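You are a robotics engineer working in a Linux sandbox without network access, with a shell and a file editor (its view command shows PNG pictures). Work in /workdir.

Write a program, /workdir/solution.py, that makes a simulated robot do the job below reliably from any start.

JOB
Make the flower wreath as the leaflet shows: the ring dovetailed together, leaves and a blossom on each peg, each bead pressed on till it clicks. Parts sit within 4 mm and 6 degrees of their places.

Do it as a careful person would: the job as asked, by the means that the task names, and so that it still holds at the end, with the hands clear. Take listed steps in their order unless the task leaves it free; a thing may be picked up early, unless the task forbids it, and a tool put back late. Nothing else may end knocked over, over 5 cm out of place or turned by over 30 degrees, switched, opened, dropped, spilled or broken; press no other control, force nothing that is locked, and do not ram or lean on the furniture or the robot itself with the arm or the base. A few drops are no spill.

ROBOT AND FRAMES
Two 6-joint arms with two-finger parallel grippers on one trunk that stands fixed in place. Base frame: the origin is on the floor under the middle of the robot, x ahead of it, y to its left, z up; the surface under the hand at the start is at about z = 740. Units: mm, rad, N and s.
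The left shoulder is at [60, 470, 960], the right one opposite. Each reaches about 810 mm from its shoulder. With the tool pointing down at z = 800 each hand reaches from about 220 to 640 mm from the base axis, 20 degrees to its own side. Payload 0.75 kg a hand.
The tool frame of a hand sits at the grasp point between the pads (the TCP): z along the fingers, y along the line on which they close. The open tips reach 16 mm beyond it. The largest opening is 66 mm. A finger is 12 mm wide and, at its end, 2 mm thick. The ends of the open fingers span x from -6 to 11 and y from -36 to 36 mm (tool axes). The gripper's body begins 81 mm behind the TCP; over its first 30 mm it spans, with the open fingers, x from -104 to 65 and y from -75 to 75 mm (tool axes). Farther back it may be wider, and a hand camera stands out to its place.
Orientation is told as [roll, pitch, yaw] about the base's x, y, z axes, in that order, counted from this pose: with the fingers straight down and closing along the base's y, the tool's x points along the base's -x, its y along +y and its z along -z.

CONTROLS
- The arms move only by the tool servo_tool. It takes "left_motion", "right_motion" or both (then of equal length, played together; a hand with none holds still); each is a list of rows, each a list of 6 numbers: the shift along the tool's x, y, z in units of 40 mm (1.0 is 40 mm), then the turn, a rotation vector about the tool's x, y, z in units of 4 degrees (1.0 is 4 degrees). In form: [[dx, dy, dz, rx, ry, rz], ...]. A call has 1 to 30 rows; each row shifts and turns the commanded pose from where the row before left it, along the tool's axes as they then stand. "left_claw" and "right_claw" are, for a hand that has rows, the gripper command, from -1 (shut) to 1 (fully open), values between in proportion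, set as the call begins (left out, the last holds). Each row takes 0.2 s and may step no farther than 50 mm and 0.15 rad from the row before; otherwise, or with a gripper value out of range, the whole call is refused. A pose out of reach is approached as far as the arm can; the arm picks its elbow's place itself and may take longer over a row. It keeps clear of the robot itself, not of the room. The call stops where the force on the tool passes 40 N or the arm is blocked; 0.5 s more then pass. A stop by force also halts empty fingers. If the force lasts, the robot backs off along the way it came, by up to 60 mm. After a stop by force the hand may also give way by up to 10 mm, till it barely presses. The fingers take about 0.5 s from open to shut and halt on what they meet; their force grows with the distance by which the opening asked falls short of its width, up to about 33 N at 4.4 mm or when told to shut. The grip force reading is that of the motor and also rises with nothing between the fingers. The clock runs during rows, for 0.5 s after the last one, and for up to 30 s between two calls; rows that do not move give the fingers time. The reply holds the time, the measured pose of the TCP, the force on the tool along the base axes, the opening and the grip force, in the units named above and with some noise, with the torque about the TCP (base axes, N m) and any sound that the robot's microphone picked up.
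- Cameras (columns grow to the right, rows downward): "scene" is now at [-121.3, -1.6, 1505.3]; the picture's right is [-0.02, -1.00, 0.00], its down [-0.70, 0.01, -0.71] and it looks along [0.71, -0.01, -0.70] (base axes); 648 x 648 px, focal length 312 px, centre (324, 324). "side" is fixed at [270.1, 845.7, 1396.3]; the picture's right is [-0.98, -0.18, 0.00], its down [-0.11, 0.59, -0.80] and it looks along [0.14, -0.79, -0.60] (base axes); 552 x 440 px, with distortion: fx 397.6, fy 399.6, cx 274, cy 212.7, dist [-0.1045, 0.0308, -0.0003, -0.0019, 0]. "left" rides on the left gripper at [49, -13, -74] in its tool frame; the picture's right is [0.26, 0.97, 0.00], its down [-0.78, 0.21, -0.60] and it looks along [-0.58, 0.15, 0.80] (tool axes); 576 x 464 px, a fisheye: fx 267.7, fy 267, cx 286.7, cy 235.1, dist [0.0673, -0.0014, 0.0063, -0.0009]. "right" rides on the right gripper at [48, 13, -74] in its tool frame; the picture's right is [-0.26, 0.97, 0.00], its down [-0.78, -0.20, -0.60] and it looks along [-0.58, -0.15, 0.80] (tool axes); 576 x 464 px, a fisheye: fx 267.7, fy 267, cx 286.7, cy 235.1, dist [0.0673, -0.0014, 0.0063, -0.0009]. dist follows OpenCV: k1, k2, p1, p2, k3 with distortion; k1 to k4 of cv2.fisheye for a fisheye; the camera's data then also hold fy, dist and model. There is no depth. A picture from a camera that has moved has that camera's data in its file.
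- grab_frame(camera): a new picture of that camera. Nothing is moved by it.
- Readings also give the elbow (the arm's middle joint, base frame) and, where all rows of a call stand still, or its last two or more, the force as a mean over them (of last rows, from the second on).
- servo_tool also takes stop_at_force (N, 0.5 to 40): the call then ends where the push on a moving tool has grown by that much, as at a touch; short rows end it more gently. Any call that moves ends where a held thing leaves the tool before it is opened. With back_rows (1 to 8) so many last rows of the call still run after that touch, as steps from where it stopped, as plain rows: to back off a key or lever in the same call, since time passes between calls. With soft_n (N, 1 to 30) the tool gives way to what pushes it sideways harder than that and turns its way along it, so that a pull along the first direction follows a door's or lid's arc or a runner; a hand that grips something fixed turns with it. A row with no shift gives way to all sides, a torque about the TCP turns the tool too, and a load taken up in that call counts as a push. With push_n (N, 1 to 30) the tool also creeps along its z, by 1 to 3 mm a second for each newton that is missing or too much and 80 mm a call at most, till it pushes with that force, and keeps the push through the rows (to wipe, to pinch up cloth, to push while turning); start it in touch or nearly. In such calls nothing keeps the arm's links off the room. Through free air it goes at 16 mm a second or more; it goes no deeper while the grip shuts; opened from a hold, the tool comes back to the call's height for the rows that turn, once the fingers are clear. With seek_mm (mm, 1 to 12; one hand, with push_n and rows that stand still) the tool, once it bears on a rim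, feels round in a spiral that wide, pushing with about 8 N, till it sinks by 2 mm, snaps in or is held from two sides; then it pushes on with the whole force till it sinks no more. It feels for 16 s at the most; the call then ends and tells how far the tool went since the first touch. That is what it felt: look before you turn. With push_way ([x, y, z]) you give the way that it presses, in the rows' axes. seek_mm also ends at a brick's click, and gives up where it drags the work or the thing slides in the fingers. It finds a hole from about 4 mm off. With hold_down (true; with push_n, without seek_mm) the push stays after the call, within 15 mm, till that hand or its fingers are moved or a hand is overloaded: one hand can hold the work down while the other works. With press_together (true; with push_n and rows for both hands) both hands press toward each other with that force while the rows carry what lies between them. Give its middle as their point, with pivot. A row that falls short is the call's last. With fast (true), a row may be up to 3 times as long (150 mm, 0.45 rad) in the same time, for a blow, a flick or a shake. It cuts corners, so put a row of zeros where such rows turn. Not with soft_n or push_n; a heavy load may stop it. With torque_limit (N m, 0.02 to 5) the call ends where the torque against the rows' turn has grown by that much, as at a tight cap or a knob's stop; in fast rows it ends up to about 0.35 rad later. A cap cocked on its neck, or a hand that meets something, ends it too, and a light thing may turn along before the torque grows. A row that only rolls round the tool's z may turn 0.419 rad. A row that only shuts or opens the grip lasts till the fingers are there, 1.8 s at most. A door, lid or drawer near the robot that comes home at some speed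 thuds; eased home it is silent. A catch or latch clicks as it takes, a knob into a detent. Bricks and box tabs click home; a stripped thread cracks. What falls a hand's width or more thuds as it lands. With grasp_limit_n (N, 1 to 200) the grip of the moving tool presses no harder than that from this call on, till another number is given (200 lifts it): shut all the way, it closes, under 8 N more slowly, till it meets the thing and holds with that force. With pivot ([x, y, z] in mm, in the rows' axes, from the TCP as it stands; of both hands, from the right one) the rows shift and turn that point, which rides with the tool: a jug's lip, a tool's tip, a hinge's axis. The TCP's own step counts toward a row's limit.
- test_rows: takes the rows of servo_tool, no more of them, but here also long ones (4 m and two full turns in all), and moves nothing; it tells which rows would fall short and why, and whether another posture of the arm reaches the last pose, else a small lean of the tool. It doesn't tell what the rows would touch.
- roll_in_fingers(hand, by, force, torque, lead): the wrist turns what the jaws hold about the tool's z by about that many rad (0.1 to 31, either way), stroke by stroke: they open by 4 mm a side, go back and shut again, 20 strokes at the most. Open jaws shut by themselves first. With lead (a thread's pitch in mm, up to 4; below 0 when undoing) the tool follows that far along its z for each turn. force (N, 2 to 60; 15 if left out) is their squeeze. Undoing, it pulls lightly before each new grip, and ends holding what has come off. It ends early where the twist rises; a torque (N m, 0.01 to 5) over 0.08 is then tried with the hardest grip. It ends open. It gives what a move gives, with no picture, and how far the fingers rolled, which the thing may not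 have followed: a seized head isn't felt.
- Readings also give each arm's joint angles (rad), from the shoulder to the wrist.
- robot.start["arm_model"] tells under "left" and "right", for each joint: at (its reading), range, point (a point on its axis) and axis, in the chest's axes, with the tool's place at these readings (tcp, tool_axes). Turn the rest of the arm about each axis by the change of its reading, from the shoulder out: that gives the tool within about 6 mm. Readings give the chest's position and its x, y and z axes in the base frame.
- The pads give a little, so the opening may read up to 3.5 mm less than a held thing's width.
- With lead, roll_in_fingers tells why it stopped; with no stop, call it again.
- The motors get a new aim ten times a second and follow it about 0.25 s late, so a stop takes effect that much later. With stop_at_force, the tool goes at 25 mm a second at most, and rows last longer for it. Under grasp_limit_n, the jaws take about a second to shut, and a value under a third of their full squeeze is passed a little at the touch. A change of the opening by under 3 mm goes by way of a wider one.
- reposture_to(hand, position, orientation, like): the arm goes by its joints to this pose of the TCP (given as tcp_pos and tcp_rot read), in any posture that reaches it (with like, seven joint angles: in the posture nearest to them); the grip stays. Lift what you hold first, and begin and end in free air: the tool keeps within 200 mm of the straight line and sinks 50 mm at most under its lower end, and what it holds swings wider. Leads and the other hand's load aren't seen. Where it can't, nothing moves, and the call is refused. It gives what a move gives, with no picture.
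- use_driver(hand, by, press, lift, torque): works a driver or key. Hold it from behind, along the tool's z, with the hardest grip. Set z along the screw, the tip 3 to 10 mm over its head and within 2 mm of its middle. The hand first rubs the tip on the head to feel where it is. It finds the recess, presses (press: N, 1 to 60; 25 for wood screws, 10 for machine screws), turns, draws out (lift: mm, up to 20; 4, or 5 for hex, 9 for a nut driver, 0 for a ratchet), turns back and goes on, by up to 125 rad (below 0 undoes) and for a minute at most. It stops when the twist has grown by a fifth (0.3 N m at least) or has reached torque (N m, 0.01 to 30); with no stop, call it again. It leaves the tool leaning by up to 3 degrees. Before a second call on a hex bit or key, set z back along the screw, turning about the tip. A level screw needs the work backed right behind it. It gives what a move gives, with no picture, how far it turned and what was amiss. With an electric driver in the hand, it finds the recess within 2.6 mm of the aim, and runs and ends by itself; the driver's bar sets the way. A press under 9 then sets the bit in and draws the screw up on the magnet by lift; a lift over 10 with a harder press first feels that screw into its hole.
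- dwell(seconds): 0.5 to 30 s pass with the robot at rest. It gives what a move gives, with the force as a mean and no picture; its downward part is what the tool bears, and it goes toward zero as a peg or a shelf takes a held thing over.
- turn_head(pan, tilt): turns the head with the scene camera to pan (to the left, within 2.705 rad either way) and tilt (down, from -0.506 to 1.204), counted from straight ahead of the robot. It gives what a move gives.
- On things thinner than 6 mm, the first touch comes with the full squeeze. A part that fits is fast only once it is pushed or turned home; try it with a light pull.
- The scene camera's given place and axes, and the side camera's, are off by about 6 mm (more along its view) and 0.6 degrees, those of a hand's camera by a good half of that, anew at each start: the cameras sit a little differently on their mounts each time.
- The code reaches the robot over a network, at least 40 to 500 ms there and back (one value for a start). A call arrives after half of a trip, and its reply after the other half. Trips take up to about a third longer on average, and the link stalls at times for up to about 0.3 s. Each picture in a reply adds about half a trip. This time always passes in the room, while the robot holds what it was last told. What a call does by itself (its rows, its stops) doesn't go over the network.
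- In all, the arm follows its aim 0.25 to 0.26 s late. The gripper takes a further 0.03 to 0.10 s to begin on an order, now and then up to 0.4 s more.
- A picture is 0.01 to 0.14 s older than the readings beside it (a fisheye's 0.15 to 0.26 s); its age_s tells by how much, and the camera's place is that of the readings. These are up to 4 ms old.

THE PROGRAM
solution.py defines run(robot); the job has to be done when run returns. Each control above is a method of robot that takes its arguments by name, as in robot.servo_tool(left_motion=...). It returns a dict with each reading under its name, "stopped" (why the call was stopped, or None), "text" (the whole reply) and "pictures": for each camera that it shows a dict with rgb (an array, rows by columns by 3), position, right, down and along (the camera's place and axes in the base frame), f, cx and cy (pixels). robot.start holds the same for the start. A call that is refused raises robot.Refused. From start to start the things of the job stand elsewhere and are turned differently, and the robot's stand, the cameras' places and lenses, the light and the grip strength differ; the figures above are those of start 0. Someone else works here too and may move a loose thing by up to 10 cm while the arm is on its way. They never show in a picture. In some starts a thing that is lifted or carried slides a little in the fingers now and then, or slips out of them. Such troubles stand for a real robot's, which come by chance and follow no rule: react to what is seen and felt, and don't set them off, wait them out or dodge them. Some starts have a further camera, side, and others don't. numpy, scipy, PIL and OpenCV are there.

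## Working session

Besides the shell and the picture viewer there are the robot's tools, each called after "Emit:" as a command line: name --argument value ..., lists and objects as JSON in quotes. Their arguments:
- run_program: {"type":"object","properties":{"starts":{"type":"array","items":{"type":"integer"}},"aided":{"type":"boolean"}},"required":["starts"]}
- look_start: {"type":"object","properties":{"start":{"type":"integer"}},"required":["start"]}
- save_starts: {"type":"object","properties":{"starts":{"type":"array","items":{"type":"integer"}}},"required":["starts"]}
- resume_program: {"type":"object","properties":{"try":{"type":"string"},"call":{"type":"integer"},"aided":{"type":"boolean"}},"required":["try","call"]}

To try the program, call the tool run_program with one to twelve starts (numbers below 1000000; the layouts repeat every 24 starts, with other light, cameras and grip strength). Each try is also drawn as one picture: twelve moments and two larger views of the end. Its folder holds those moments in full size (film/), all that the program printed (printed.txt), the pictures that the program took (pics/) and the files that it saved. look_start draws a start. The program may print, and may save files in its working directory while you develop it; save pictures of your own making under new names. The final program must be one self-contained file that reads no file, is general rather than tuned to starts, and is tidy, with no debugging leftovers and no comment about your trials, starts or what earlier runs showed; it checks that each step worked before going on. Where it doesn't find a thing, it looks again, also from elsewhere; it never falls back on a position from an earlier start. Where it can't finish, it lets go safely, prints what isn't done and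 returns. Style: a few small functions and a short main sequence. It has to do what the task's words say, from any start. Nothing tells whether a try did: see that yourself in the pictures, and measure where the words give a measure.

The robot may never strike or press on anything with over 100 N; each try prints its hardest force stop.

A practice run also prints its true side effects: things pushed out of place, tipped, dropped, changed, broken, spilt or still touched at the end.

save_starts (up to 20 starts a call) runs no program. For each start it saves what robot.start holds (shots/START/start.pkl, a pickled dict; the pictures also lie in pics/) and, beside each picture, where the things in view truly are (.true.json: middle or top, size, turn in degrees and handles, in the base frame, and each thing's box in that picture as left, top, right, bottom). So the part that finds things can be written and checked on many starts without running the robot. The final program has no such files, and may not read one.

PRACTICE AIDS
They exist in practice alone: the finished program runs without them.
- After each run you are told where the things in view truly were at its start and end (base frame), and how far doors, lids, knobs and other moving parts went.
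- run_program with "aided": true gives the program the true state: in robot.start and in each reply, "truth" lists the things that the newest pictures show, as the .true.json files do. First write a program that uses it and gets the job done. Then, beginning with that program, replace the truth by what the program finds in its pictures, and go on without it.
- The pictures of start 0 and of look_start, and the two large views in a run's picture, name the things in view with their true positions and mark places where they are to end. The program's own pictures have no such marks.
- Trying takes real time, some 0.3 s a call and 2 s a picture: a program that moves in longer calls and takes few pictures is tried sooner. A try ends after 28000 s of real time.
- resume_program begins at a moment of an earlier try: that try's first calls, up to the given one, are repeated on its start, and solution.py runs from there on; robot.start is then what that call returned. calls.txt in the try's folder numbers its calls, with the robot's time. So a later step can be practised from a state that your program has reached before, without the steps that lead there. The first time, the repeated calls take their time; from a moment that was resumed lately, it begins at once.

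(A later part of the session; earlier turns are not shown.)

```bash
cd /workdir && cat src/d_arms.py src/e_world.py
```

```text
# --------------------------------------------------------------------------------- arms

UPPER_ARM, FOREARM, WRIST = np.array([59.55, 0, 300]), 300, 199.75
STRAIGHT = np.arctan2(UPPER_ARM[0], UPPER_ARM[2])
DOWN = np.diag([-1.0, 1, -1, 1])
TIPS = pose((4.3, 0, 15.55))
LOWEST, HIGHEST = np.array([(-1.5, -0.8, 0.42, -2.9, 0.35, -2.9), (1.5, 1.19, 2.7, 2.9, 2.1, 2.9)])
SPARE = np.array([0.3, 0.03, 0.12, 0.13, 0.08, 0.13])


class Trouble(Exception):
    """A step did not work out."""


class Lost(Trouble):
    """A thing is not where it was thought to be."""

    def __init__(self, thing):
        super().__init__(f"the {thing.kind} does not show where it was")
        self.thing = thing


def chain(q):
    """The tool's pose, seen from the shoulder, at these joint angles."""
    return (about("z", q[0]) @ about("y", q[1]) @ pose(UPPER_ARM, (0, q[2], 0)) @ about("z", q[3])
            @ pose(FOREARM * UP, (0, q[4], 0)) @ pose(WRIST * UP, q[5] * UP))


def unchain(T):
    """The joint angles for one pose of the tool or for many."""
    x, y, z = (T[..., :3, 3] - WRIST * T[..., :3, 2]).T
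    upper = norm(UPPER_ARM)
    bend = np.arccos(np.clip((x * x + y * y + z * z - upper ** 2 - FOREARM ** 2) / (2 * upper * FOREARM), -1, 1))
    swing = np.arctan2(y, x)
    lean = np.arctan2(np.hypot(x, y), z) - np.arctan2(FOREARM * np.sin(bend), upper + FOREARM * np.cos(bend))
    along = at_height(polar(np.sin(lean + bend), swing), 0) + np.multiply.outer(np.cos(lean + bend), UP)
    across = at_height(polar(1, swing + pi / 2), 0)
    R = np.stack([np.cross(across, along), across, along], -2) @ T[..., :3, :3]
    return np.stack([swing, lean - STRAIGHT, bend + STRAIGHT, np.arctan2(R[..., 1, 2], R[..., 0, 2]),
                     tilt_of(R), np.arctan2(R[..., 2, 1], -R[..., 2, 0])], -1)


def loads(q):
    """The part of its greatest load that each joint bears."""
    _, shoulder, elbow, roll, wrist, _ = q.T
    out, up = np.sin(shoulder + elbow), np.cos(shoulder + elbow)
    return np.stack([0 * out, np.sin(shoulder + STRAIGHT), out, out * np.sin(roll) * np.sin(wrist),
                     out * np.cos(roll) * np.cos(wrist) + up * np.sin(wrist), 0 * out], -1)


def friction(q):
    """By how much the command leads each joint when that turns backward, and when forward."""
    middle = np.array([0, -16 - 16 * loads(q)[1], -4, -0.5, 0, 0])
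    play = np.array([2.9, 16 + 5 * loads(q)[1], 6, 2.3, 3.7, 3.4])
    return np.array([middle - play, middle + play]) / 1000


def both_fingers(points, opening):
    return [(points + (0, opening / 2, 0)) * (1, side, 1) for side in (1, -1)]


class Head:
    """The scene camera and the errors of its given pose."""

    def __init__(self, robot, belief):
        self.robot, self.errors, self.cast, self.read = robot, np.zeros(6), np.zeros(2), None
        belief.add(self, spread(6, 10, 0.7, 0.7))

    def correct(self, change):
        self.errors += change

    def eye(self):
        return stepped(self.read, self.errors)

    def slopes(self):
        return np.eye(6)

    def view(self):
        picture = self.robot.grab_frame(camera="scene")["pictures"]["scene"]
        self.read = camera_pose(picture)
        return View(picture, self.eye(), self.cast)


class Arm:
    """An arm with its camera. The hand's frame lies between the finger tips.

    The errors are six each of: joint offsets, sag, base pose, hand pose, and a rest that
    changes with the posture.
    """
    REST = spread(0.9, 0.9, 0.25, 0.25)
    DOUBT = np.diag(np.r_[[0.06 ** 2] * 6, [0.02 ** 2] * 6, np.diag(spread(5, 5, 0.5, 0.5)),
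                          np.diag(spread(1.5, 1.5, 0.4, 0.4)), np.diag(REST)])

    def __init__(self, robot, belief, side):
        self.robot, self.belief, self.side, self.sign = robot, belief, side, 1 if side == "left" else -1
        self.shoulder = pose((60, 470 * self.sign, 960))
        self.errors, self.cast, self.held, self.parked = np.zeros(30), np.zeros(2), None, False
        belief.add(self, self.DOUBT)
        tool = self.tool_in(robot.start)
        self.given_mount = inv(tool) @ camera_pose(robot.start["pictures"][side])
        self.mount = inv(TIPS) @ self.given_mount
        self.q = self.command = unchain(inv(self.shoulder) @ tool)
        self.trim, self.opening = np.zeros((2, 6)), robot.start[side + "_gripper_width"]

    def correct(self, change):
        self.errors += change

    def hand(self, q=None, errors=None):
        """The hand's true pose at these joint readings."""
        q = self.q if q is None else q
        offset, sag, base, tool, rest = (self.errors if errors is None else errors).reshape(5, 6)
        return stepped(stepped(self.shoulder, base) @ chain(q + offset + sag * loads(q)) @ TIPS, tool + rest)

    def joints_for(self, hands):
        offset, sag, base, tool, rest = self.errors.reshape(5, 6)
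        q = unchain(inv(stepped(self.shoulder, base)) @ hands @ inv(stepped(TIPS, tool + rest))) - offset
        return q - sag * loads(q - sag * loads(q))

    def strain(self, hands):
        """How awkward these poses are for the arm; infinite where it does not reach."""
        q = self.joints_for(hands)
        q[:, 2] += min(0, self.errors[2] + self.errors[8] + 0.05)
        room = np.minimum(q - LOWEST, HIGHEST - q)
        nearness = np.exp(-room.clip(0) / (0.1, 0.05, 0.3, 0.15, 0.15, 0.15))
        return np.where(room.min(1) > 0, nearness @ (1, 2, 5, 1, 2, 1), np.inf)

    def eye(self):
        return self.hand() @ self.mount

    def slopes(self):
        """The camera's step for a unit of each error."""
        hand = self.hand()
        steps = [step_to(hand, self.hand(errors=self.errors + change)) for change in 1e-3 * np.eye(30)]
        return adjoint(inv(self.mount)) @ np.transpose(steps) * 1e3

    def tool_in(self, reply):
        roll, pitch, yaw = reply[self.side + "_tcp_rot"]
        return pose(reply[self.side + "_tcp_pos"], yaw * UP) @ about("y", pitch) @ about("x", roll) @ DOWN

    def note(self, tool):
        """Takes in a new reading of the tool's pose."""
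        q = unchain(inv(self.shoulder) @ tool)
        kept = np.exp(-norm(q - self.q) / 0.8)
        self.errors[24:] *= kept
        self.belief.fade(self.span[24:], kept, self.REST)
        self.q = q

    def view(self):
        picture = self.robot.grab_frame(camera=self.side)["pictures"][self.side]
        self.note(camera_pose(picture) @ inv(self.given_mount))
        return View(picture, self.eye(), self.cast)

    def hide_hand(self, view):
        view.blind[int(0.86 * len(view.blind)):] = 1
        for points in both_fingers(FINGER, self.opening) + both_fingers(KNUCKLE, self.opening):
            between = np.vstack([np.linspace(a, b, 6) for a, b in itertools.combinations(points, 2)])
            hull = cv2.convexHull(np.int32(view.pixels(between, self.hand())))
            cv2.fillPoly(view.blind, [hull], 1)
            cv2.polylines(view.blind, [hull], True, 1, 5)

    def find_fingers(self, view):
        """Measures how the camera sits on the hand, from where it shows the finger tips."""
        tips, hand = [Lump(points, "black") for points in both_fingers(TIP, self.opening)], self.hand()
        prior = adjoint(self.mount) @ spread(3, 3, 0.35, 0.35) @ adjoint(self.mount).T
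        guesses = [hand @ pose((x, y, 0)) for x in range(-12, 13, 3) for y in range(-9, 10, 3)]
        fit = max((Fit(view, tips, hand, prior, guess=guess) for guess in guesses), key=lambda fit: fit.hits)
        if fit.share > 0.45:
            self.mount = inv(fit.T) @ view.T
        return fit.share > 0.45

    def reposture(self, q):
        """Goes by the joints through free air. The commanded pose is known afresh after that."""
        tool = self.shoulder @ chain(q)
        R = tool @ DOWN
        angles = [np.arctan2(R[2, 1], R[2, 2]), -np.arcsin(R[2, 0]), yaw_of(R)]
        like = np.insert(q * (-self.sign, 1, 1, -self.sign, 1, -self.sign), 2, 0)
        self.robot.reposture_to(hand=self.side, position=tool[:3, 3].tolist(),
                                orientation=np.array(angles).tolist(), like=like.tolist())
        self.command = q
        self.send([q])

    def send(self, commands, opening=None):
        """Plays these commanded joint angles, one a row. Gives the text of the replies."""
        claw = {} if opening is None else {self.side + "_claw": float(np.clip(opening / 33 - 1, -1, 1))}
        text, self.parked = "", False
        for first in range(0, len(commands), 30):
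            poses = [chain(q) for q in [self.command, *commands[first:first + 30]]]
            rows = [step_to(a, b) / np.repeat([40, radians(4)], 3) for a, b in zip(poses, poses[1:])]
            reply = self.robot.servo_tool(**{self.side + "_motion": np.array(rows).tolist()}, **claw)
            self.command, self.opening = commands[:first + 30][-1], reply[self.side + "_gripper_width"]
            self.note(self.tool_in(reply))
            text += reply["text"]
            if reply["stopped"] or "out of reach" in text:
                self.command = self.q
                raise Trouble(f"the {self.side} arm stopped: {reply['stopped'] or 'out of reach'}")
        return text

    def follow(self, path, opening=None, rest=2, free=True):
        """Goes through these joint readings, with the command ahead of each joint by its friction.

        What a move through free air falls short by goes into the friction's trim.
        """
        rows, reached = [self.command], self.q
        for q in np.clip(path, LOWEST - SPARE, HIGHEST + SPARE):
            backward, forward = friction(q) + self.trim
            way = np.tanh((q - reached) / 0.0007)
            command = q + (forward + backward + way * (forward - backward)) / 2
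            step = step_to(chain(rows[-1]), chain(command))
            count = 1 + int(max(norm(step[:3]) / 45, norm(step[3:]) / 0.135))
            rows.extend(np.linspace(rows[-1], command, count + 1)[1:])
            reached = np.clip(reached, command - forward, command - backward)
        text = self.send(rows[1:] + rows[-1:] * rest, opening)
        if free:
            self.trim += (0.15 + np.outer((-0.05, 0.05), way)) * (abs(way) > 0.9) * np.clip(q - self.q, -0.006, 0.006)
            self.trim -= 0.02 * (self.trim - self.trim.mean(0))
        return text

    def glide(self, hand, pace=15, **options):
        """Moves the hand in a straight line, by pace mm a row."""
        start = self.hand()
        step = step_to(start, hand)
        shares = np.linspace(0, 1, 2 + int(max(norm(step[:3]), 200 * norm(step[3:])) / pace))[1:]
        return self.follow([self.joints_for(stepped(start, step * share)) for share in shares], **options)

    def grip(self, opening):
        """Moves the fingers alone."""
        self.send([self.command] * 3, opening)
# --------------------------------------------------------------------- where things are

class Belief:
    """One Kalman filter over the small errors of all that is estimated."""

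    def __init__(self):
        self.P, self.nodes = np.zeros((0, 0)), []

    def add(self, node, covariance):
        node.span = np.arange(len(covariance)) + len(self.P)
        self.P = np.pad(self.P, (0, len(covariance)))
        self.nodes.append(node)
        self.loosen(node.span, covariance)

    def loosen(self, span, covariance):
        self.P[np.ix_(span, span)] += covariance

    def fade(self, span, kept, covariance):
        """Keeps a share of these errors and draws the remainder anew."""
        self.P[span] *= kept
        self.P[:, span] *= kept
        self.loosen(span, (1 - kept ** 2) * covariance)

    def rows(self, *terms):
        """The matrix that sums up (node, slopes) terms."""
        H = np.zeros((6, len(self.P)))
        for node, slopes in terms:
            H[:, node.span] += slopes
        return H

    def replace(self, span, H):
        """From now on these errors stand for H times the errors."""
        self.P[span] = H @ self.P
        self.P[:, span] = self.P @ H.T

    def learn(self, H, weight, pull, noise=0):
        """Takes in a measurement of H times the errors, given in information form."""
        gain = self.P @ H.T @ inv(np.eye(6) + weight @ (H @ self.P @ H.T + noise))
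        self.P -= gain @ weight @ (H @ self.P)
        self.P = (self.P + self.P.T) / 2
        for node in self.nodes:
            node.correct(gain[node.span] @ pull)


class Thing:
    """Something on the table. While an arm holds it, T counts from that arm's hand."""

    def __init__(self, kind, T):
        self.kind, self.T, self.solids, self.holder = kind, T, SHAPES[kind], None
        self.detours = 0
        self.size = norm(self.solids[0].outline, axis=1).max()

    def correct(self, change):
        self.T = stepped(self.T, change)

    @property
    def pose(self):
        return self.holder.hand() @ self.T if self.holder else self.T

    @property
    def at(self):
        return self.pose[:3, 3]

    def sits(self, seat):
        """Whether it lies loose in this place."""
        off = inv(seat) @ self.T
        period = 2 * pi / len(spins(self.kind))
        twist = abs((yaw_of(off) + period / 2) % period - period / 2) * (self.kind != "bead")
        return not self.holder and norm(off[:2, 3]) < 3 and abs(off[2, 3]) < 2 and max(tilt_of(off), twist) < 0.08


UNKNOWN = spread(60, 4, 6, 30)
NUDGE = spread(1.5, 0.7, 1, 1.5)


class World:
    """The things on the table, and the cameras that keep track of them."""

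    def __init__(self, robot):
        self.robot, self.belief = robot, Belief()
        self.head = Head(robot, self.belief)
        self.arms = [Arm(robot, self.belief, side) for side in ("left", "right")]
        self.boards, self.parts, self.fixtures = [], [], []

    def of_kind(self, kind):
        return [thing for thing in self.boards + self.parts + self.fixtures if thing.kind == kind]

    def ground(self, points):
        """The height of table, mat or tray under these points."""
        heights = [(board.solids[0].beside(apply(inv(board.T), points)) < 2) * board.solids[0].high
                   for board in self.boards]
        return TABLE + np.max(heights, axis=0)

    def seen_from(self, camera, thing):
        """How the errors shift the thing against the camera."""
        terms = [] if thing.holder else [(camera, -adjoint(inv(thing.T) @ camera.eye()) @ camera.slopes())]
        return self.belief.rows((thing, np.eye(6)), *terms)

    def spot(self, thing, T, camera):
        """Forgets where the thing was: the camera shows it about at T."""
        thing.T = T
        self.belief.fade(thing.span, 0, UNKNOWN)
        sight = unit(apply(inv(T), camera.eye()[:3, 3]))
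        blur = spread(2.5, 2.5, 90, 6)
        blur[:3, :3] += np.outer(sight, sight) * 1e4
        self.belief.learn(self.seen_from(camera, thing), inv(blur), np.zeros(6))

    def level(self, thing, z, doubt=0.3):
        """The thing is known to lie flat at this height."""
        weight = inv(spread(1e4, doubt, doubt / 2, 1e4))
        self.belief.learn(self.belief.rows((thing, np.eye(6))), weight, weight @ step_to(thing.T, flat(thing.T, z)))

    def shake(self, things, covariance):
        """The things may have moved as one body, about the first of them."""
        slopes = np.vstack([adjoint(inv(thing.T) @ things[0].T) for thing in things])
        self.belief.loosen(np.concatenate([thing.span for thing in things]), slopes @ covariance @ slopes.T)

    def attach(self, thing, arm):
        self.belief.replace(thing.span, self.seen_from(arm, thing))
        thing.T, thing.holder, arm.held = inv(arm.hand()) @ thing.T, arm, thing
        self.shake([thing], spread(1.5, 1, 3, 3))

    def detach(self, arm):
        thing = arm.held
        thing.T, thing.holder, arm.held = thing.pose, None, None
        slopes = adjoint(inv(thing.T) @ arm.eye()) @ arm.slopes()
        self.belief.replace(thing.span, self.belief.rows((thing, np.eye(6)), (arm, slopes)))

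    def look(self, arm, *wanted):
        """Takes a picture with the hand and measures all that shows. Gives the wanted things that did not."""
        view = arm.view()
        arm.hide_hand(view)
        seen = self.study(arm, view, wanted)
        return [thing for thing in wanted if thing not in seen]

    def expect(self, arm, *wanted):
        for thing in self.look(arm, *wanted):
            raise Lost(thing)

    def ring(self):
        """The segments that are joined to the bow, by their numbers round the ring."""
        bow, mat = self.of_kind("bow")[0], self.of_kind("mat")[0]
        middle = apply(inv(mat.T) @ bow.pose, (-RING, 0, 0))
        if bow.holder or mat.solids[0].beside(middle[None] * 2.2 + np.sign(middle) * (0, 60, 0))[0] > 0 or not bow.sits(flat(bow.T, MAT)):
            return {}
        ring = {0: bow}
        for way, k in itertools.product((1, -1), range(1, 6)):
            before = ring.get(way * (k - 1) % 6)
            for segment in self.of_kind("segment"):
                if before and segment.sits(flat(before.T @ round_ring(way * pi / 3), MAT)):
                    ring[way * k % 6] = segment
        return ring

    def wreath(self):
        """The parts that sit in their places, by kind and number."""
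        return {(thing.kind, k): thing for k, segment in self.ring().items() for thing in self.parts
                if k in PLACES[thing.kind] and thing.sits(segment.T @ SEATS[thing.kind])}

    def jolt(self):
        """A touch may have shifted the wreath, each of its parts, and what the hands hold."""
        parts = list(self.wreath().values())
        if parts:
            self.shake(parts, spread(0.6, 0, 0, 0.4))
        for thing in parts:
            self.shake([thing], spread(0.3, 0.03, 0.03, 0.4))
        for arm in self.arms:
            if arm.held:
                self.shake([arm.held], spread(0.2, 0.3, 1, 0.3))

    def study(self, camera, view, wanted=()):
        """Measures the things in a picture, the nearest first. Gives those that it found."""
        self.hide_leaflet(view)
        eye, seen = view.T[:3, 3], set()
        things = sorted(self.parts + self.boards, key=lambda thing: (thing in self.boards, norm(thing.at - eye)))
        things = [thing for thing in things if thing in wanted or unit(eye - thing.at)[2] > 0.4]
        for thing in things + things:
            if thing not in seen and self.measure(thing, camera, view):
                seen.add(thing)
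        return seen | {thing for thing in set(wanted) - seen if self.measure(thing, camera, view, spread(10, 4, 7, 20))}

    def hide_leaflet(self, view):
        for leaflet in self.of_kind("leaflet"):
            cv2.fillPoly(view.blind, [np.int32(view.pixels(at_height(leaflet.solids[0].rim * 0.86, 0), leaflet.T))], 1)

    def covers(self, thing):
        """The solids that may hide the thing, with their poses."""
        at = thing.at
        return [(solid, other.pose) for other in self.parts
                if other is not thing and norm(other.at - at) < thing.size + other.size + (90 if other.holder else 30)
                for solid in other.solids]

    def measure(self, thing, camera, view, slack=0):
        """Fits the thing to the picture and learns from that. slack is how far it may have moved."""
        view.T, T = camera.eye(), thing.pose
        shown = view.shows(view.pixels(at_height(thing.solids[0].rim, 0), T)).mean()
        if shown < 0.15:
            return False
        H = self.seen_from(camera, thing)
        doubt = H @ self.belief.P @ H.T + slack
        reach, guesses = 2.5 * np.sqrt(doubt[0, 0] + doubt[1, 1]), [None]
        if reach > 7:
            twins = [other.at for other in self.of_kind(thing.kind) if other is not thing]
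            if shown < 0.55 or not np.any(slack) and any(norm(at - T[:3, 3]) < 1.3 * reach for at in twins):
                return False
            guesses += [guess for score, guess in search(view, thing.kind, T[:2, 3] - reach, T[:2, 3] + reach, T[2, 3], 2)
                        if score > 0.2 and all(norm(at - guess[:3, 3]) > 12 for at in twins)]
        fit = max((Fit(view, thing.solids, T, doubt + NUDGE, self.covers(thing), guess) for guess in guesses),
                  key=lambda fit: fit.hits * fit.share)
        if fit.share < 0.6 or fit.hits < 18:
            return False
        noise = spread(1.5, 3, 0.7, 0.4) if thing in self.boards else spread(0.15, 0.25, 0.4, 0.15)
        surprise = fit.step @ fit.weight @ solve(np.eye(6) + (doubt + noise) @ fit.weight, fit.step)
        self.belief.loosen(thing.span, slack + NUDGE * (surprise > 30))
        self.belief.learn(H, fit.weight, fit.pull, noise)
        return True

    def survey(self):
        """Finds the mat, the trays, the leaflet and the parts with the head camera."""
        view = self.head.view()
        table = view.pixels(at_height(grid((300, -700), (680, 700), 8), TABLE))
        view.cast = self.head.cast = np.median(chroma(sample(view.rgb, table[:, np.r_[:12, -12:0]])), (0, 1)) - HUES["table"]
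        self.enter(view, "mat", 1, self.boards)
        self.enter(view, "tray", 2, self.boards)
        view.cast = self.head.cast = self.felt_colour(view)
        back = self.boards[0].at[:2] + (240, 0)
        foot = search(view, "foot", back - (40, 150), back + (60, 150), TABLE, 1)[0][1]
        self.fixtures.append(Thing("leaflet", foot @ pose((-20, 0, 0), (0, -pi / 3, 0)) @ pose((150, 0, 0))))
        self.hide_leaflet(view)
        for kind in SETS:
            self.enter(view, kind, SETS[kind], self.parts)
        for thing in self.boards:
            self.level(thing, TABLE)
        for thing in self.parts:
            if thing.kind in SYMMETRY:
                self.level(thing, RESTING[thing.kind])

    def mark_stands(self):
        """Adds to the trays the stands under the felt parts and the row of stands for the beads."""
        for tray in self.of_kind("tray"):
            places = [apply(inv(tray.T), thing.at)[:2] for thing in self.parts if thing.kind in SYMMETRY]
            places += [(x, 124) for x in range(-120, 121, 60) if tray.at[1] > self.boards[0].at[1]]
            tray.solids = tray.solids + [Plate(disc(7, at), 10, 24) for at in places if abs(at[1]) < 150]

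    def enter(self, view, kind, count, group):
        for score, T in search(view, kind, *AREA[kind in ("mat", "tray")], RESTING[kind], count):
            thing = Thing(kind, T)
            thing.score = score
            self.belief.add(thing, UNKNOWN)
            self.spot(thing, T, self.head)
            group.append(thing)

    def felt_colour(self, view):
        points = at_height(grid((-100, -90), (100, 90), 6), 10).reshape(-1, 3)
        pixels = np.vstack([view.pixels(points, tray.T) for tray in self.of_kind("tray")])
        colours = chroma(sample(view.rgb, pixels[view.shows(pixels)]))
        return np.median(colours[norm(colours - np.median(colours, 0), axis=1) < 0.12], 0)
```

```bash
cd /workdir && cat src/f_plan.py src/g_skills.py
```

```text
# ----------------------------------------------------------------------------- planning

# Where a part can be held: a frame whose x runs from finger to finger, the width there, and a penalty.
HOLDS = {
    "bow": [(raised(round_ring(radians(angle)), 3), 42, abs(angle) / 30) for angle in (-12, 12, -22, 22)],
    "segment": [(raised(round_ring(radians(angle)), 3), 42, abs(angle) / 30) for angle in (0, -11, 11, -22, 22)]
               + [(pose((0, 0, 16), k * pi / 4 * UP), 6, 8) for k in range(4)],
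    "leaf": [(pose((0, 0, 0.5), pi / 2 * UP), 20.4, 0)]
            + [(pose((x, 0, 0.5), pi / 2 * UP), 44.5, 0.7) for x in (-27, 27)]
            + [(pose((30.9 * x, 8.4 * y, 0.5), -0.48 * x * y * UP), 36.3, 2) for x in (-1, 1) for y in (-1, 1)],
    "bead": [(pose((0, 0, -1.5), k * pi / 9 * UP), 16, 0) for k in range(9)],
    **{hue: [(spin @ pose((2.5, 0, -0.3)), 50, 0) for spin in spins(hue)] for hue in BLOSSOM_ORDER},
}
LEANS = radians([-42, -32, -22, -11, 0, 11, 21, 30, 37])
FINGER_GAP = 4.5
DETOUR = 9
Move = collections.namedtuple("Move", "cost arm thing grasp width goal")


def grasps(thing, T, ground):
    """All grasps of a thing that lies at T: the hand's poses in its frame, the widths and the penalties."""
    frame = inv(T) @ pose(T[:3, 3]) if thing.kind == "bead" else np.eye(4)
    found = []
    for (hold, width, penalty), side, lean in itertools.product(HOLDS[thing.kind], (-1, 1), LEANS):
        slant = np.sin(lean)
        lift = max(2.5 * abs(slant), min(0, ground - T[2, 3]) + 1 + 5 * abs(slant) - hold[2, 3])
        tips = pose((-4 * slant * (thing.kind in SYMMETRY), 0, lift), (0, lean, 0))
        found.append((frame @ hold @ about("z", side * pi / 2) @ tips @ DOWN, width, penalty + 4 * (lean - 0.15) ** 2))
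    return [np.array(column) for column in zip(*found)]


def hand_points(width):
    """Points on all that the fingers sweep as they shut on this width, and round the gripper's body."""
    finger = np.array([(x, y, -back) for back in (0, 4, 9, 15, 22, 30, 40, 55, 70)
                       for x in np.linspace(-5 - back / 3, 5 + back / 4, 4)
                       for y in (back / 10, FINGER_GAP + 1.7 + 0.45 * back)])
    body = [(x, y, z) for x, z, half in ((-112, -112, 30), (-90, -114, 30), (-35, -90, 80), (25, -90, 80),
                                         (60, -72, 30), (75, -86, 30)) for y in np.arange(-half, half + 1, 10)]
    return np.vstack(both_fingers(finger, width) + [body])


def clearance(world, points, things):
    """For each row of points, how near it comes to the table or one of the things. Height counts more."""
    room = 3 * (points[..., 2] - TABLE).min(1)
    low, high = points.min(1), points.max(1)
    for thing in things:
        near = norm(np.clip(thing.at, low, high) - thing.at, axis=1) < thing.size + 15
        if near.any():
            local = apply(inv(thing.T), points[near])
            for solid in thing.solids:
                distance = np.maximum(solid.beside(local), 3 * (local[..., 2] - solid.high))
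                room[near] = np.minimum(room[near], distance.min(1))
    return room


def effort(world, arm, thing, hands, widths, among=True):
    """What it costs to hold the thing with each of these hand poses; infinite where that cannot be done."""
    shape, hands = hands.shape[:-2], hands.reshape(-1, 4, 4)
    cost, widths = arm.strain(hands), np.broadcast_to(widths, shape).ravel()
    others = [other for other in world.boards + world.fixtures + world.parts if other is not thing]
    for width in set(widths[np.isfinite(cost)]) if among else ():
        some = np.isfinite(cost) & (widths == width)
        room = clearance(world, apply(hands[some], hand_points(width)), others)
        cost[some] += np.where(room > -1, 4 * np.exp(-room.clip(-1) / 1.2), np.inf)
    return cost.reshape(shape)


def direct_moves(world, thing, goals, among=True):
    """For each goal the cheapest way to carry the thing there in one grasp.

    With among the hand keeps clear of what lies about the goals now.
    """
    hands, widths, penalties = grasps(thing, thing.T, world.ground(thing.at[None])[0])
    turned = np.array(goals)[:, None] @ spins(thing.kind)
    costs = np.full((len(goals), 2, turned.shape[1], len(hands)), np.inf)
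    for side, arm in enumerate(world.arms):
        pick = penalties + effort(world, arm, thing, thing.T @ hands, widths)
        good = np.isfinite(pick)
        if good.any():
            put = effort(world, arm, thing, raised(turned, 2)[:, :, None] @ hands[good], widths[good], among)
            costs[:, side][..., good] = pick[good] + 1.5 * put
    best = [np.unravel_index(cost.argmin(), cost.shape) for cost in costs]
    return [Move(cost.min(), world.arms[side], thing, hands[k], widths[k], goal[spin])
            for cost, goal, (side, spin, k) in zip(costs, turned, best)]


def free_spots(world, thing):
    """Level poses on the mat or a tray where the thing is in nobody's way."""
    places = at_height(grid((320, -300), (660, 600), 24).reshape(-1, 2), TABLE)
    places[:, 2] = world.ground(places) - thing.solids[0].low
    yaws = np.arange(0, 2 * pi / len(spins(thing.kind)) - 0.01, pi / 6)
    spots = np.array([pose(at, yaw * UP) for at in places for yaw in yaws])
    rim = thing.solids[0].rim[::5]
    points = apply(spots, at_height(np.vstack([rim + 12 * unit(rim), rim / 2]), thing.solids[0].low))
    ground = world.ground(points)
    others = [other for other in world.boards + world.fixtures + world.parts if other is not thing]
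    return spots[(np.ptp(ground, axis=1) < 1) & (ground[:, 0] > TABLE) & (clearance(world, points + 5 * UP, others) > 10)
                 & (norm(points[..., :2] - world.middle, axis=-1).min(1) > RING + 38)]


def move_aside(world, thing, goals):
    """The cheapest move to a free spot from which the thing can go on to one of the goals."""
    spots = free_spots(world, thing)
    hands, widths, penalties = grasps(thing, np.eye(4), thing.solids[0].low)
    ends = raised(np.array(goals), 2)[:, None, None] @ spins(thing.kind)[:, None] @ hands
    onward = [(penalties + effort(world, arm, thing, spots[:, None] @ hands, widths, False)
               + 1.5 * effort(world, arm, thing, ends, widths, False).min((0, 1))).min(1) for arm in world.arms]
    onward = np.min(onward, axis=0).clip(0, 3 * DETOUR)
    some = np.argsort(onward + [move.cost for move in direct_moves(world, thing, spots, False)])[:25]
    moves = direct_moves(world, thing, spots[some])
    return moves[np.argmin(onward[some] + [move.cost for move in moves])]


def cheapest_pairing(costs):
    """For each column of a square table the row that it gets, so that the sum is least."""
    columns = range(len(costs))
    return min(itertools.permutations(columns), key=lambda rows: costs[rows, columns].sum())


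def choose(world, things, places, k, blockers):
    """The one of these like things that should go to place k, when the others go to the other places."""
    costs = np.array([[min(move.cost, DETOUR) - (j == k) * (6 * (thing in blockers) - norm(thing.at[:2] - world.middle) / 200)
                       for j, move in zip(places, direct_moves(world, thing, list(places.values()), False))]
                      for thing in things])
    return things[cheapest_pairing(costs)[list(places).index(k)]]


def nearest_spot(world, arm):
    """A free spot for what the arm holds, which it reaches with little effort."""
    thing = arm.held
    spots = (free_spots(world, thing)[:, None] @ spins(thing.kind)).reshape(-1, 4, 4)
    costs = arm.strain(spots @ inv(thing.T)) + norm(spots[:, :3, 3] - thing.at, axis=1) / 100
    some = np.argsort(costs)[:60]
    return spots[some[np.argmin(costs[some] + effort(world, arm, thing, raised(spots[some], 2) @ inv(thing.T), arm.opening))]]


def plan_ring(world):
    """The bow's pose that leaves the least awkward work, and the number of the place to fill last."""
    mat = world.of_kind("mat")[0]
    world.middle = apply(mat.T, (-40, np.clip(-mat.at[1], -8, 8), 0))[:2]
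    places = [pose((*world.middle, MAT), radians(10 * k) * UP) @ pose((RING, 0, 0)) for k in range(36)]
    total = np.zeros(36)
    for kind in SETS:
        goals = [place @ SEATS[kind] for place in places]
        costs = np.array([[min(move.cost, DETOUR) for move in direct_moves(world, thing, goals, False)]
                          for thing in world.of_kind(kind)])
        for turn in range(36):
            table = costs[:, (turn + 6 * np.array(PLACES[kind])) % 36]
            total[turn] += table[cheapest_pairing(table), range(len(table))].sum()
    bow = places[total.argmin()]
    hands, _, penalties = grasps(world.of_kind("segment")[0], np.eye(4), 0)
    return bow, min(PLACES["segment"], key=lambda k: (
        penalties + world.arms[0].strain(bow @ round_ring(k * pi / 3) @ hands)).min())


def gap_in(ring, k):
    """The pose that the neighbours ask of segment number k."""
    poses = [ring[(k + way) % 6].T @ round_ring(-way * pi / 3) for way in (-1, 1) if (k + way) % 6 in ring]
    return flat(stepped(poses[0], step_to(poses[0], poses[-1]) / 2), MAT)


def in_the_way(world, kind, goal, things):
    """Those of the things that lie on this place or where the fingers need room."""
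    solid = SHAPES[kind][0]
    margin = solid.rim + 10 * solid.ways[:, [1, 0]] * (1, -1)
    points = apply(flat(goal, MAT), at_height(np.vstack([margin, solid.rim, solid.rim / 2]), 2))[None]
    return [thing for thing in things if clearance(world, points, [thing])[0] < 7]
# ----------------------------------------------------------------------------- handling

CARRY_HEIGHT = TABLE + 62


def headroom(world, arm, hand):
    """How far hand and load are above the height at which they pass over everything."""
    points = hand_points(60)
    if arm.held:
        points = np.vstack([points, apply(arm.held.T, at_height(arm.held.solids[0].rim, 0))])
    points = apply(hand, points)
    room = (points[:, 2] - CARRY_HEIGHT).min()
    for leaflet in world.of_kind("leaflet"):
        local = apply(inv(leaflet.T), points)
        room = min(room, (2 * local[:, 2] - 30 + 4 * np.maximum(0, abs(local[:, 1]) - 235)).min())
    return room


def travel(world, arm, hand, opening=None):
    """Goes up, over everything, and down to this pose or as near over it as is safe."""
    lack = -headroom(world, arm, arm.hand())
    start = arm.joints_for(raised(arm.hand(), max(0, lack)))
    end = np.clip(arm.joints_for(raised(hand, max(0, -headroom(world, arm, hand)))), LOWEST - SPARE, HIGHEST + SPARE)
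    path = list(np.linspace(arm.q, start, 2 + int(lack / 20))[1:]) if lack > 5 else []
    for q in np.linspace(start, end, 2 + int(norm((end - start) * (14, 12, 10, 6, 8, 8))))[1:]:
        for _ in range(2):
            q[1] += min(0, headroom(world, arm, arm.hand(q))) / norm(chain(q)[:2, 3])
        path.append(q)
    arm.follow(path, opening, rest=3)


def park(world, arm):
    """Takes the arm out to its own side, clear of the other arm and of the head's view."""
    if not arm.parked:
        hand = pose((330, 620 * arm.sign, 990)) @ DOWN
        if arm.hand()[2, 3] < 950:
            travel(world, arm, hand, 66)
        arm.reposture(arm.joints_for(hand))
        arm.parked = True


def make_way(world, arm):
    for other in world.arms:
        if other is not arm:
            park(world, other)


def viewpoint(arm, at, distance, heading):
    """A hand pose that shows the point well, turned as near to the heading as the arm allows; or None."""
    turns = list(itertools.product(np.arange(-pi, pi, pi / 12), (-0.3, 0, 0.3, 0.6, 0.9)))
    hands = np.array([pose(at, (heading + yaw) * UP) @ about("y", lean) @ DOWN @ pose((0.25 * distance - 20, 0, -distance))
                      for yaw, lean in turns])
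    costs = arm.strain(hands) + [abs(yaw) + abs(lean - 0.1) for yaw, lean in turns]
    return hands[costs.argmin()] if np.isfinite(costs.min()) else None


def get_bearings(world, arm):
    """Looks over the arm's side of the table, which also shows the errors of its readings."""
    make_way(world, arm)
    mat = world.of_kind("mat")[0]
    tray = max(world.of_kind("tray"), key=lambda tray: arm.sign * tray.at[1])
    landmark = world.of_kind("pink")[0] if arm.sign < 0 else max(world.of_kind("leaf"), key=lambda leaf: leaf.at[1])
    for heading in (0, 0.6, -0.6):
        travel(world, arm, viewpoint(arm, landmark.at, 170, heading), 66)
        view = arm.view()
        if arm.find_fingers(view):
            view.T = arm.eye()
            arm.hide_hand(view)
            view.cast = arm.cast = world.felt_colour(view)
            if landmark in world.study(arm, view, [landmark]):
                break
    else:
        raise Trouble(f"the {arm.side} camera shows nothing known")
    world.belief.loosen(arm.span, 0.01 * arm.DOUBT)
    for board, at, heading in ((tray, (-60, 100), 1.5), (tray, (100, 90), 0.3), (tray, (90, -90), -1.5),
                               (mat, (70, 50), -0.7), (mat, (-70, 30), -2)):
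        hand = viewpoint(arm, apply(board.T, (at[0], at[1] * arm.sign, 10)), 110, heading * arm.sign)
        if hand is not None:
            travel(world, arm, hand)
            world.look(arm)


def offset(arm, hand, points=((0, 0, 0),)):
    """How far these points of the hand lie beside and above their places in the pose given."""
    off = apply(arm.hand(), points) - apply(hand, points)
    return norm(off[:, :2], axis=1).max(), off[:, 2].mean()


def line_up(arm, hand, tolerance, points=((0, 0, 0),), free=True):
    """Comes down toward the pose in small steps, until the points are within the tolerance sideways."""
    lead = np.zeros(3)
    for turn in range(9):
        beside, above = offset(arm, hand, points)
        if beside < tolerance * (1 + turn / 12) and -1.5 < above < 2.5:
            break
        if turn > 1 or turn and not free:
            lead += 0.5 * (apply(hand, points) - apply(arm.hand(), points)).mean(0).clip(-2, 2) * (1, 1, 0)
        arm.glide(pose(lead) @ raised(hand, 0.4 * above if above > -1.5 else 2), pace=6, rest=1, free=free)
    return pose(lead)


def sink(arm, hand, slack=0.6, press=3):
    """Lowers the hand to the pose, aiming up to press mm deeper if it stays short. Gives the height left."""
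    for extra in np.arange(0, press + 0.1, 1.5):
        arm.glide(raised(hand, -extra), pace=8, free=False)
        if offset(arm, hand)[1] < slack:
            break
    return offset(arm, hand)[1]


def pick(world, move):
    """Grasps the thing and lifts it."""
    _, arm, thing, grasp, width, _ = move
    if not np.isfinite(move.cost):
        raise Trouble(f"no hand can get at a {thing.kind}")
    make_way(world, arm)
    planned = thing.T @ grasp
    travel(world, arm, planned, 66)
    world.expect(arm, thing)
    if norm(step_to(planned, thing.T @ grasp) * (1, 1, 1, 60, 60, 60)) > 6:
        raise Trouble(f"the {thing.kind} lies otherwise than planned")
    arm.glide(raised(thing.T @ grasp, 20), opening=max(width + 2 * FINGER_GAP, 40))
    world.expect(arm, thing)
    arm.glide(raised(thing.T @ grasp, 12), opening=width + 2 * FINGER_GAP, rest=0)
    line_up(arm, raised(thing.T @ grasp, 6), 1.5)
    if sink(arm, thing.T @ grasp) > 2.5:
        raise Trouble(f"the fingers do not get round the {thing.kind}")
    arm.grip(0)
    world.attach(thing, arm)
    if not width - 6 < arm.opening < width + 4:
        raise Trouble(f"the grasp of the {thing.kind} failed")
    arm.glide(raised(arm.hand(), 25), pace=8, rest=0)


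def let_go(world, arm):
    """Opens the fingers a little and draws the hand up."""
    thing = arm.held
    world.jolt()
    world.detach(arm)
    world.shake([thing], spread(1.5, 2, 3, 3))
    arm.grip(arm.opening + 2 * FINGER_GAP + 2)
    arm.glide(raised(arm.hand(), 30), pace=10, rest=0)
    arm.glide(raised(arm.hand(), 25), opening=66)
    world.expect(arm, thing)
    ground = world.ground(thing.at[None])[0]
    if thing.solids[0] is BOARD and thing.sits(flat(thing.T, ground)) and tilt_of(thing.T) < 0.02:
        world.level(thing, ground)


def hover(world, arm, goal, height, *supports):
    """Carries the held thing to this height over its goal, measuring both on the way."""
    thing = arm.held
    travel(world, arm, raised(goal(), height) @ inv(thing.T))
    world.shake([thing], spread(0.5, 0.5, 1, 1))
    world.expect(arm, thing, *supports)
    arm.glide(raised(goal(), height) @ inv(thing.T))
    world.look(arm, thing)


def set_down(world, arm, goal):
    """Puts the held thing on a free spot."""
    thing = arm.held
    travel(world, arm, goal @ inv(thing.T))
    world.look(arm, thing)
    arm.glide(raised(goal, 12) @ inv(thing.T))
    world.look(arm, thing)
    line_up(arm, raised(goal, 5) @ inv(thing.T), 2.5)
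    sink(arm, goal @ inv(thing.T))
    let_go(world, arm)


def lay_down(world, move):
    pick(world, move)
    set_down(world, move.arm, move.goal)


def engage(world, arm, seat, entry, tolerance, points=((0, 0, 0),), free=True):
    """Gets these points of the held thing into what takes them, entry mm over their seat."""
    thing = arm.held
    for turn in range(12):
        held = apply(thing.T, points)
        hand = pose(at_height(polar(tolerance * np.sqrt(max(0, turn - 1) / 2), 2.4 * turn), 0)) @ seat() @ inv(thing.T)
        lead = line_up(arm, raised(hand, entry + 3), tolerance, held, free)
        sink(arm, lead @ raised(hand, entry - 3.5), 1.3, 1.5)
        world.jolt()
        world.look(arm, thing)
        beside, above = offset(arm, seat() @ inv(thing.T), held)
        if above < entry - 1.4 and beside < 3 * tolerance + 0.5:
            return
        arm.glide(raised(arm.hand(), max(3, entry + 5 - above)), free=False)
        world.look(arm, thing)
    raise Trouble(f"the {thing.kind} does not go in")


JOINTS = {way: apply(round_ring(way * pi / 6), [(-8, -6, 0), (8, -6, 0)]) for way in (-1, 1)}


def dovetail(world, arm, k):
    """Drops a segment into the joints of its neighbours, one after the other."""
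    thing, ring = arm.held, world.ring()
    ways = [way for way in (-1, 1) if (k + way) % 6 in ring]

    def seat(way, pitch):
        asked = flat(ring[(k + way) % 6].T @ round_ring(-way * pi / 3), MAT)
        T = gap_in(ring, k) @ about("x", -way * pitch)
        return pose((apply(asked, JOINTS[way]) - apply(T, JOINTS[way])).mean(0)) @ T

    pitch = 0.07 * (len(ways) - 1)
    hover(world, arm, lambda: seat(ways[0], pitch), 18, *(ring[(k + way) % 6] for way in ways))
    engage(world, arm, lambda: seat(ways[0], pitch), 9, 0.5, JOINTS[ways[0]])
    for way in ways[1:]:
        engage(world, arm, lambda: seat(way, -pitch), 9, 0.5, JOINTS[way], free=False)
    sink(arm, gap_in(ring, k) @ inv(thing.T), 1.2)


def thread(world, arm, k, spin):
    """Slips a leaf spray or a blossom over a peg."""
    thing, segment = arm.held, world.ring()[k]
    seat = lambda: flat(segment.T, MAT) @ spin
    entry = PEG_TOP - spin[2, 3]
    hover(world, arm, seat, entry + 8, segment)
    engage(world, arm, seat, entry - 1, 0.9)
    if thing.kind == "leaf":
        engage(world, arm, seat, 4, 0.6, free=False)
    sink(arm, seat() @ inv(thing.T), 1.5)
```

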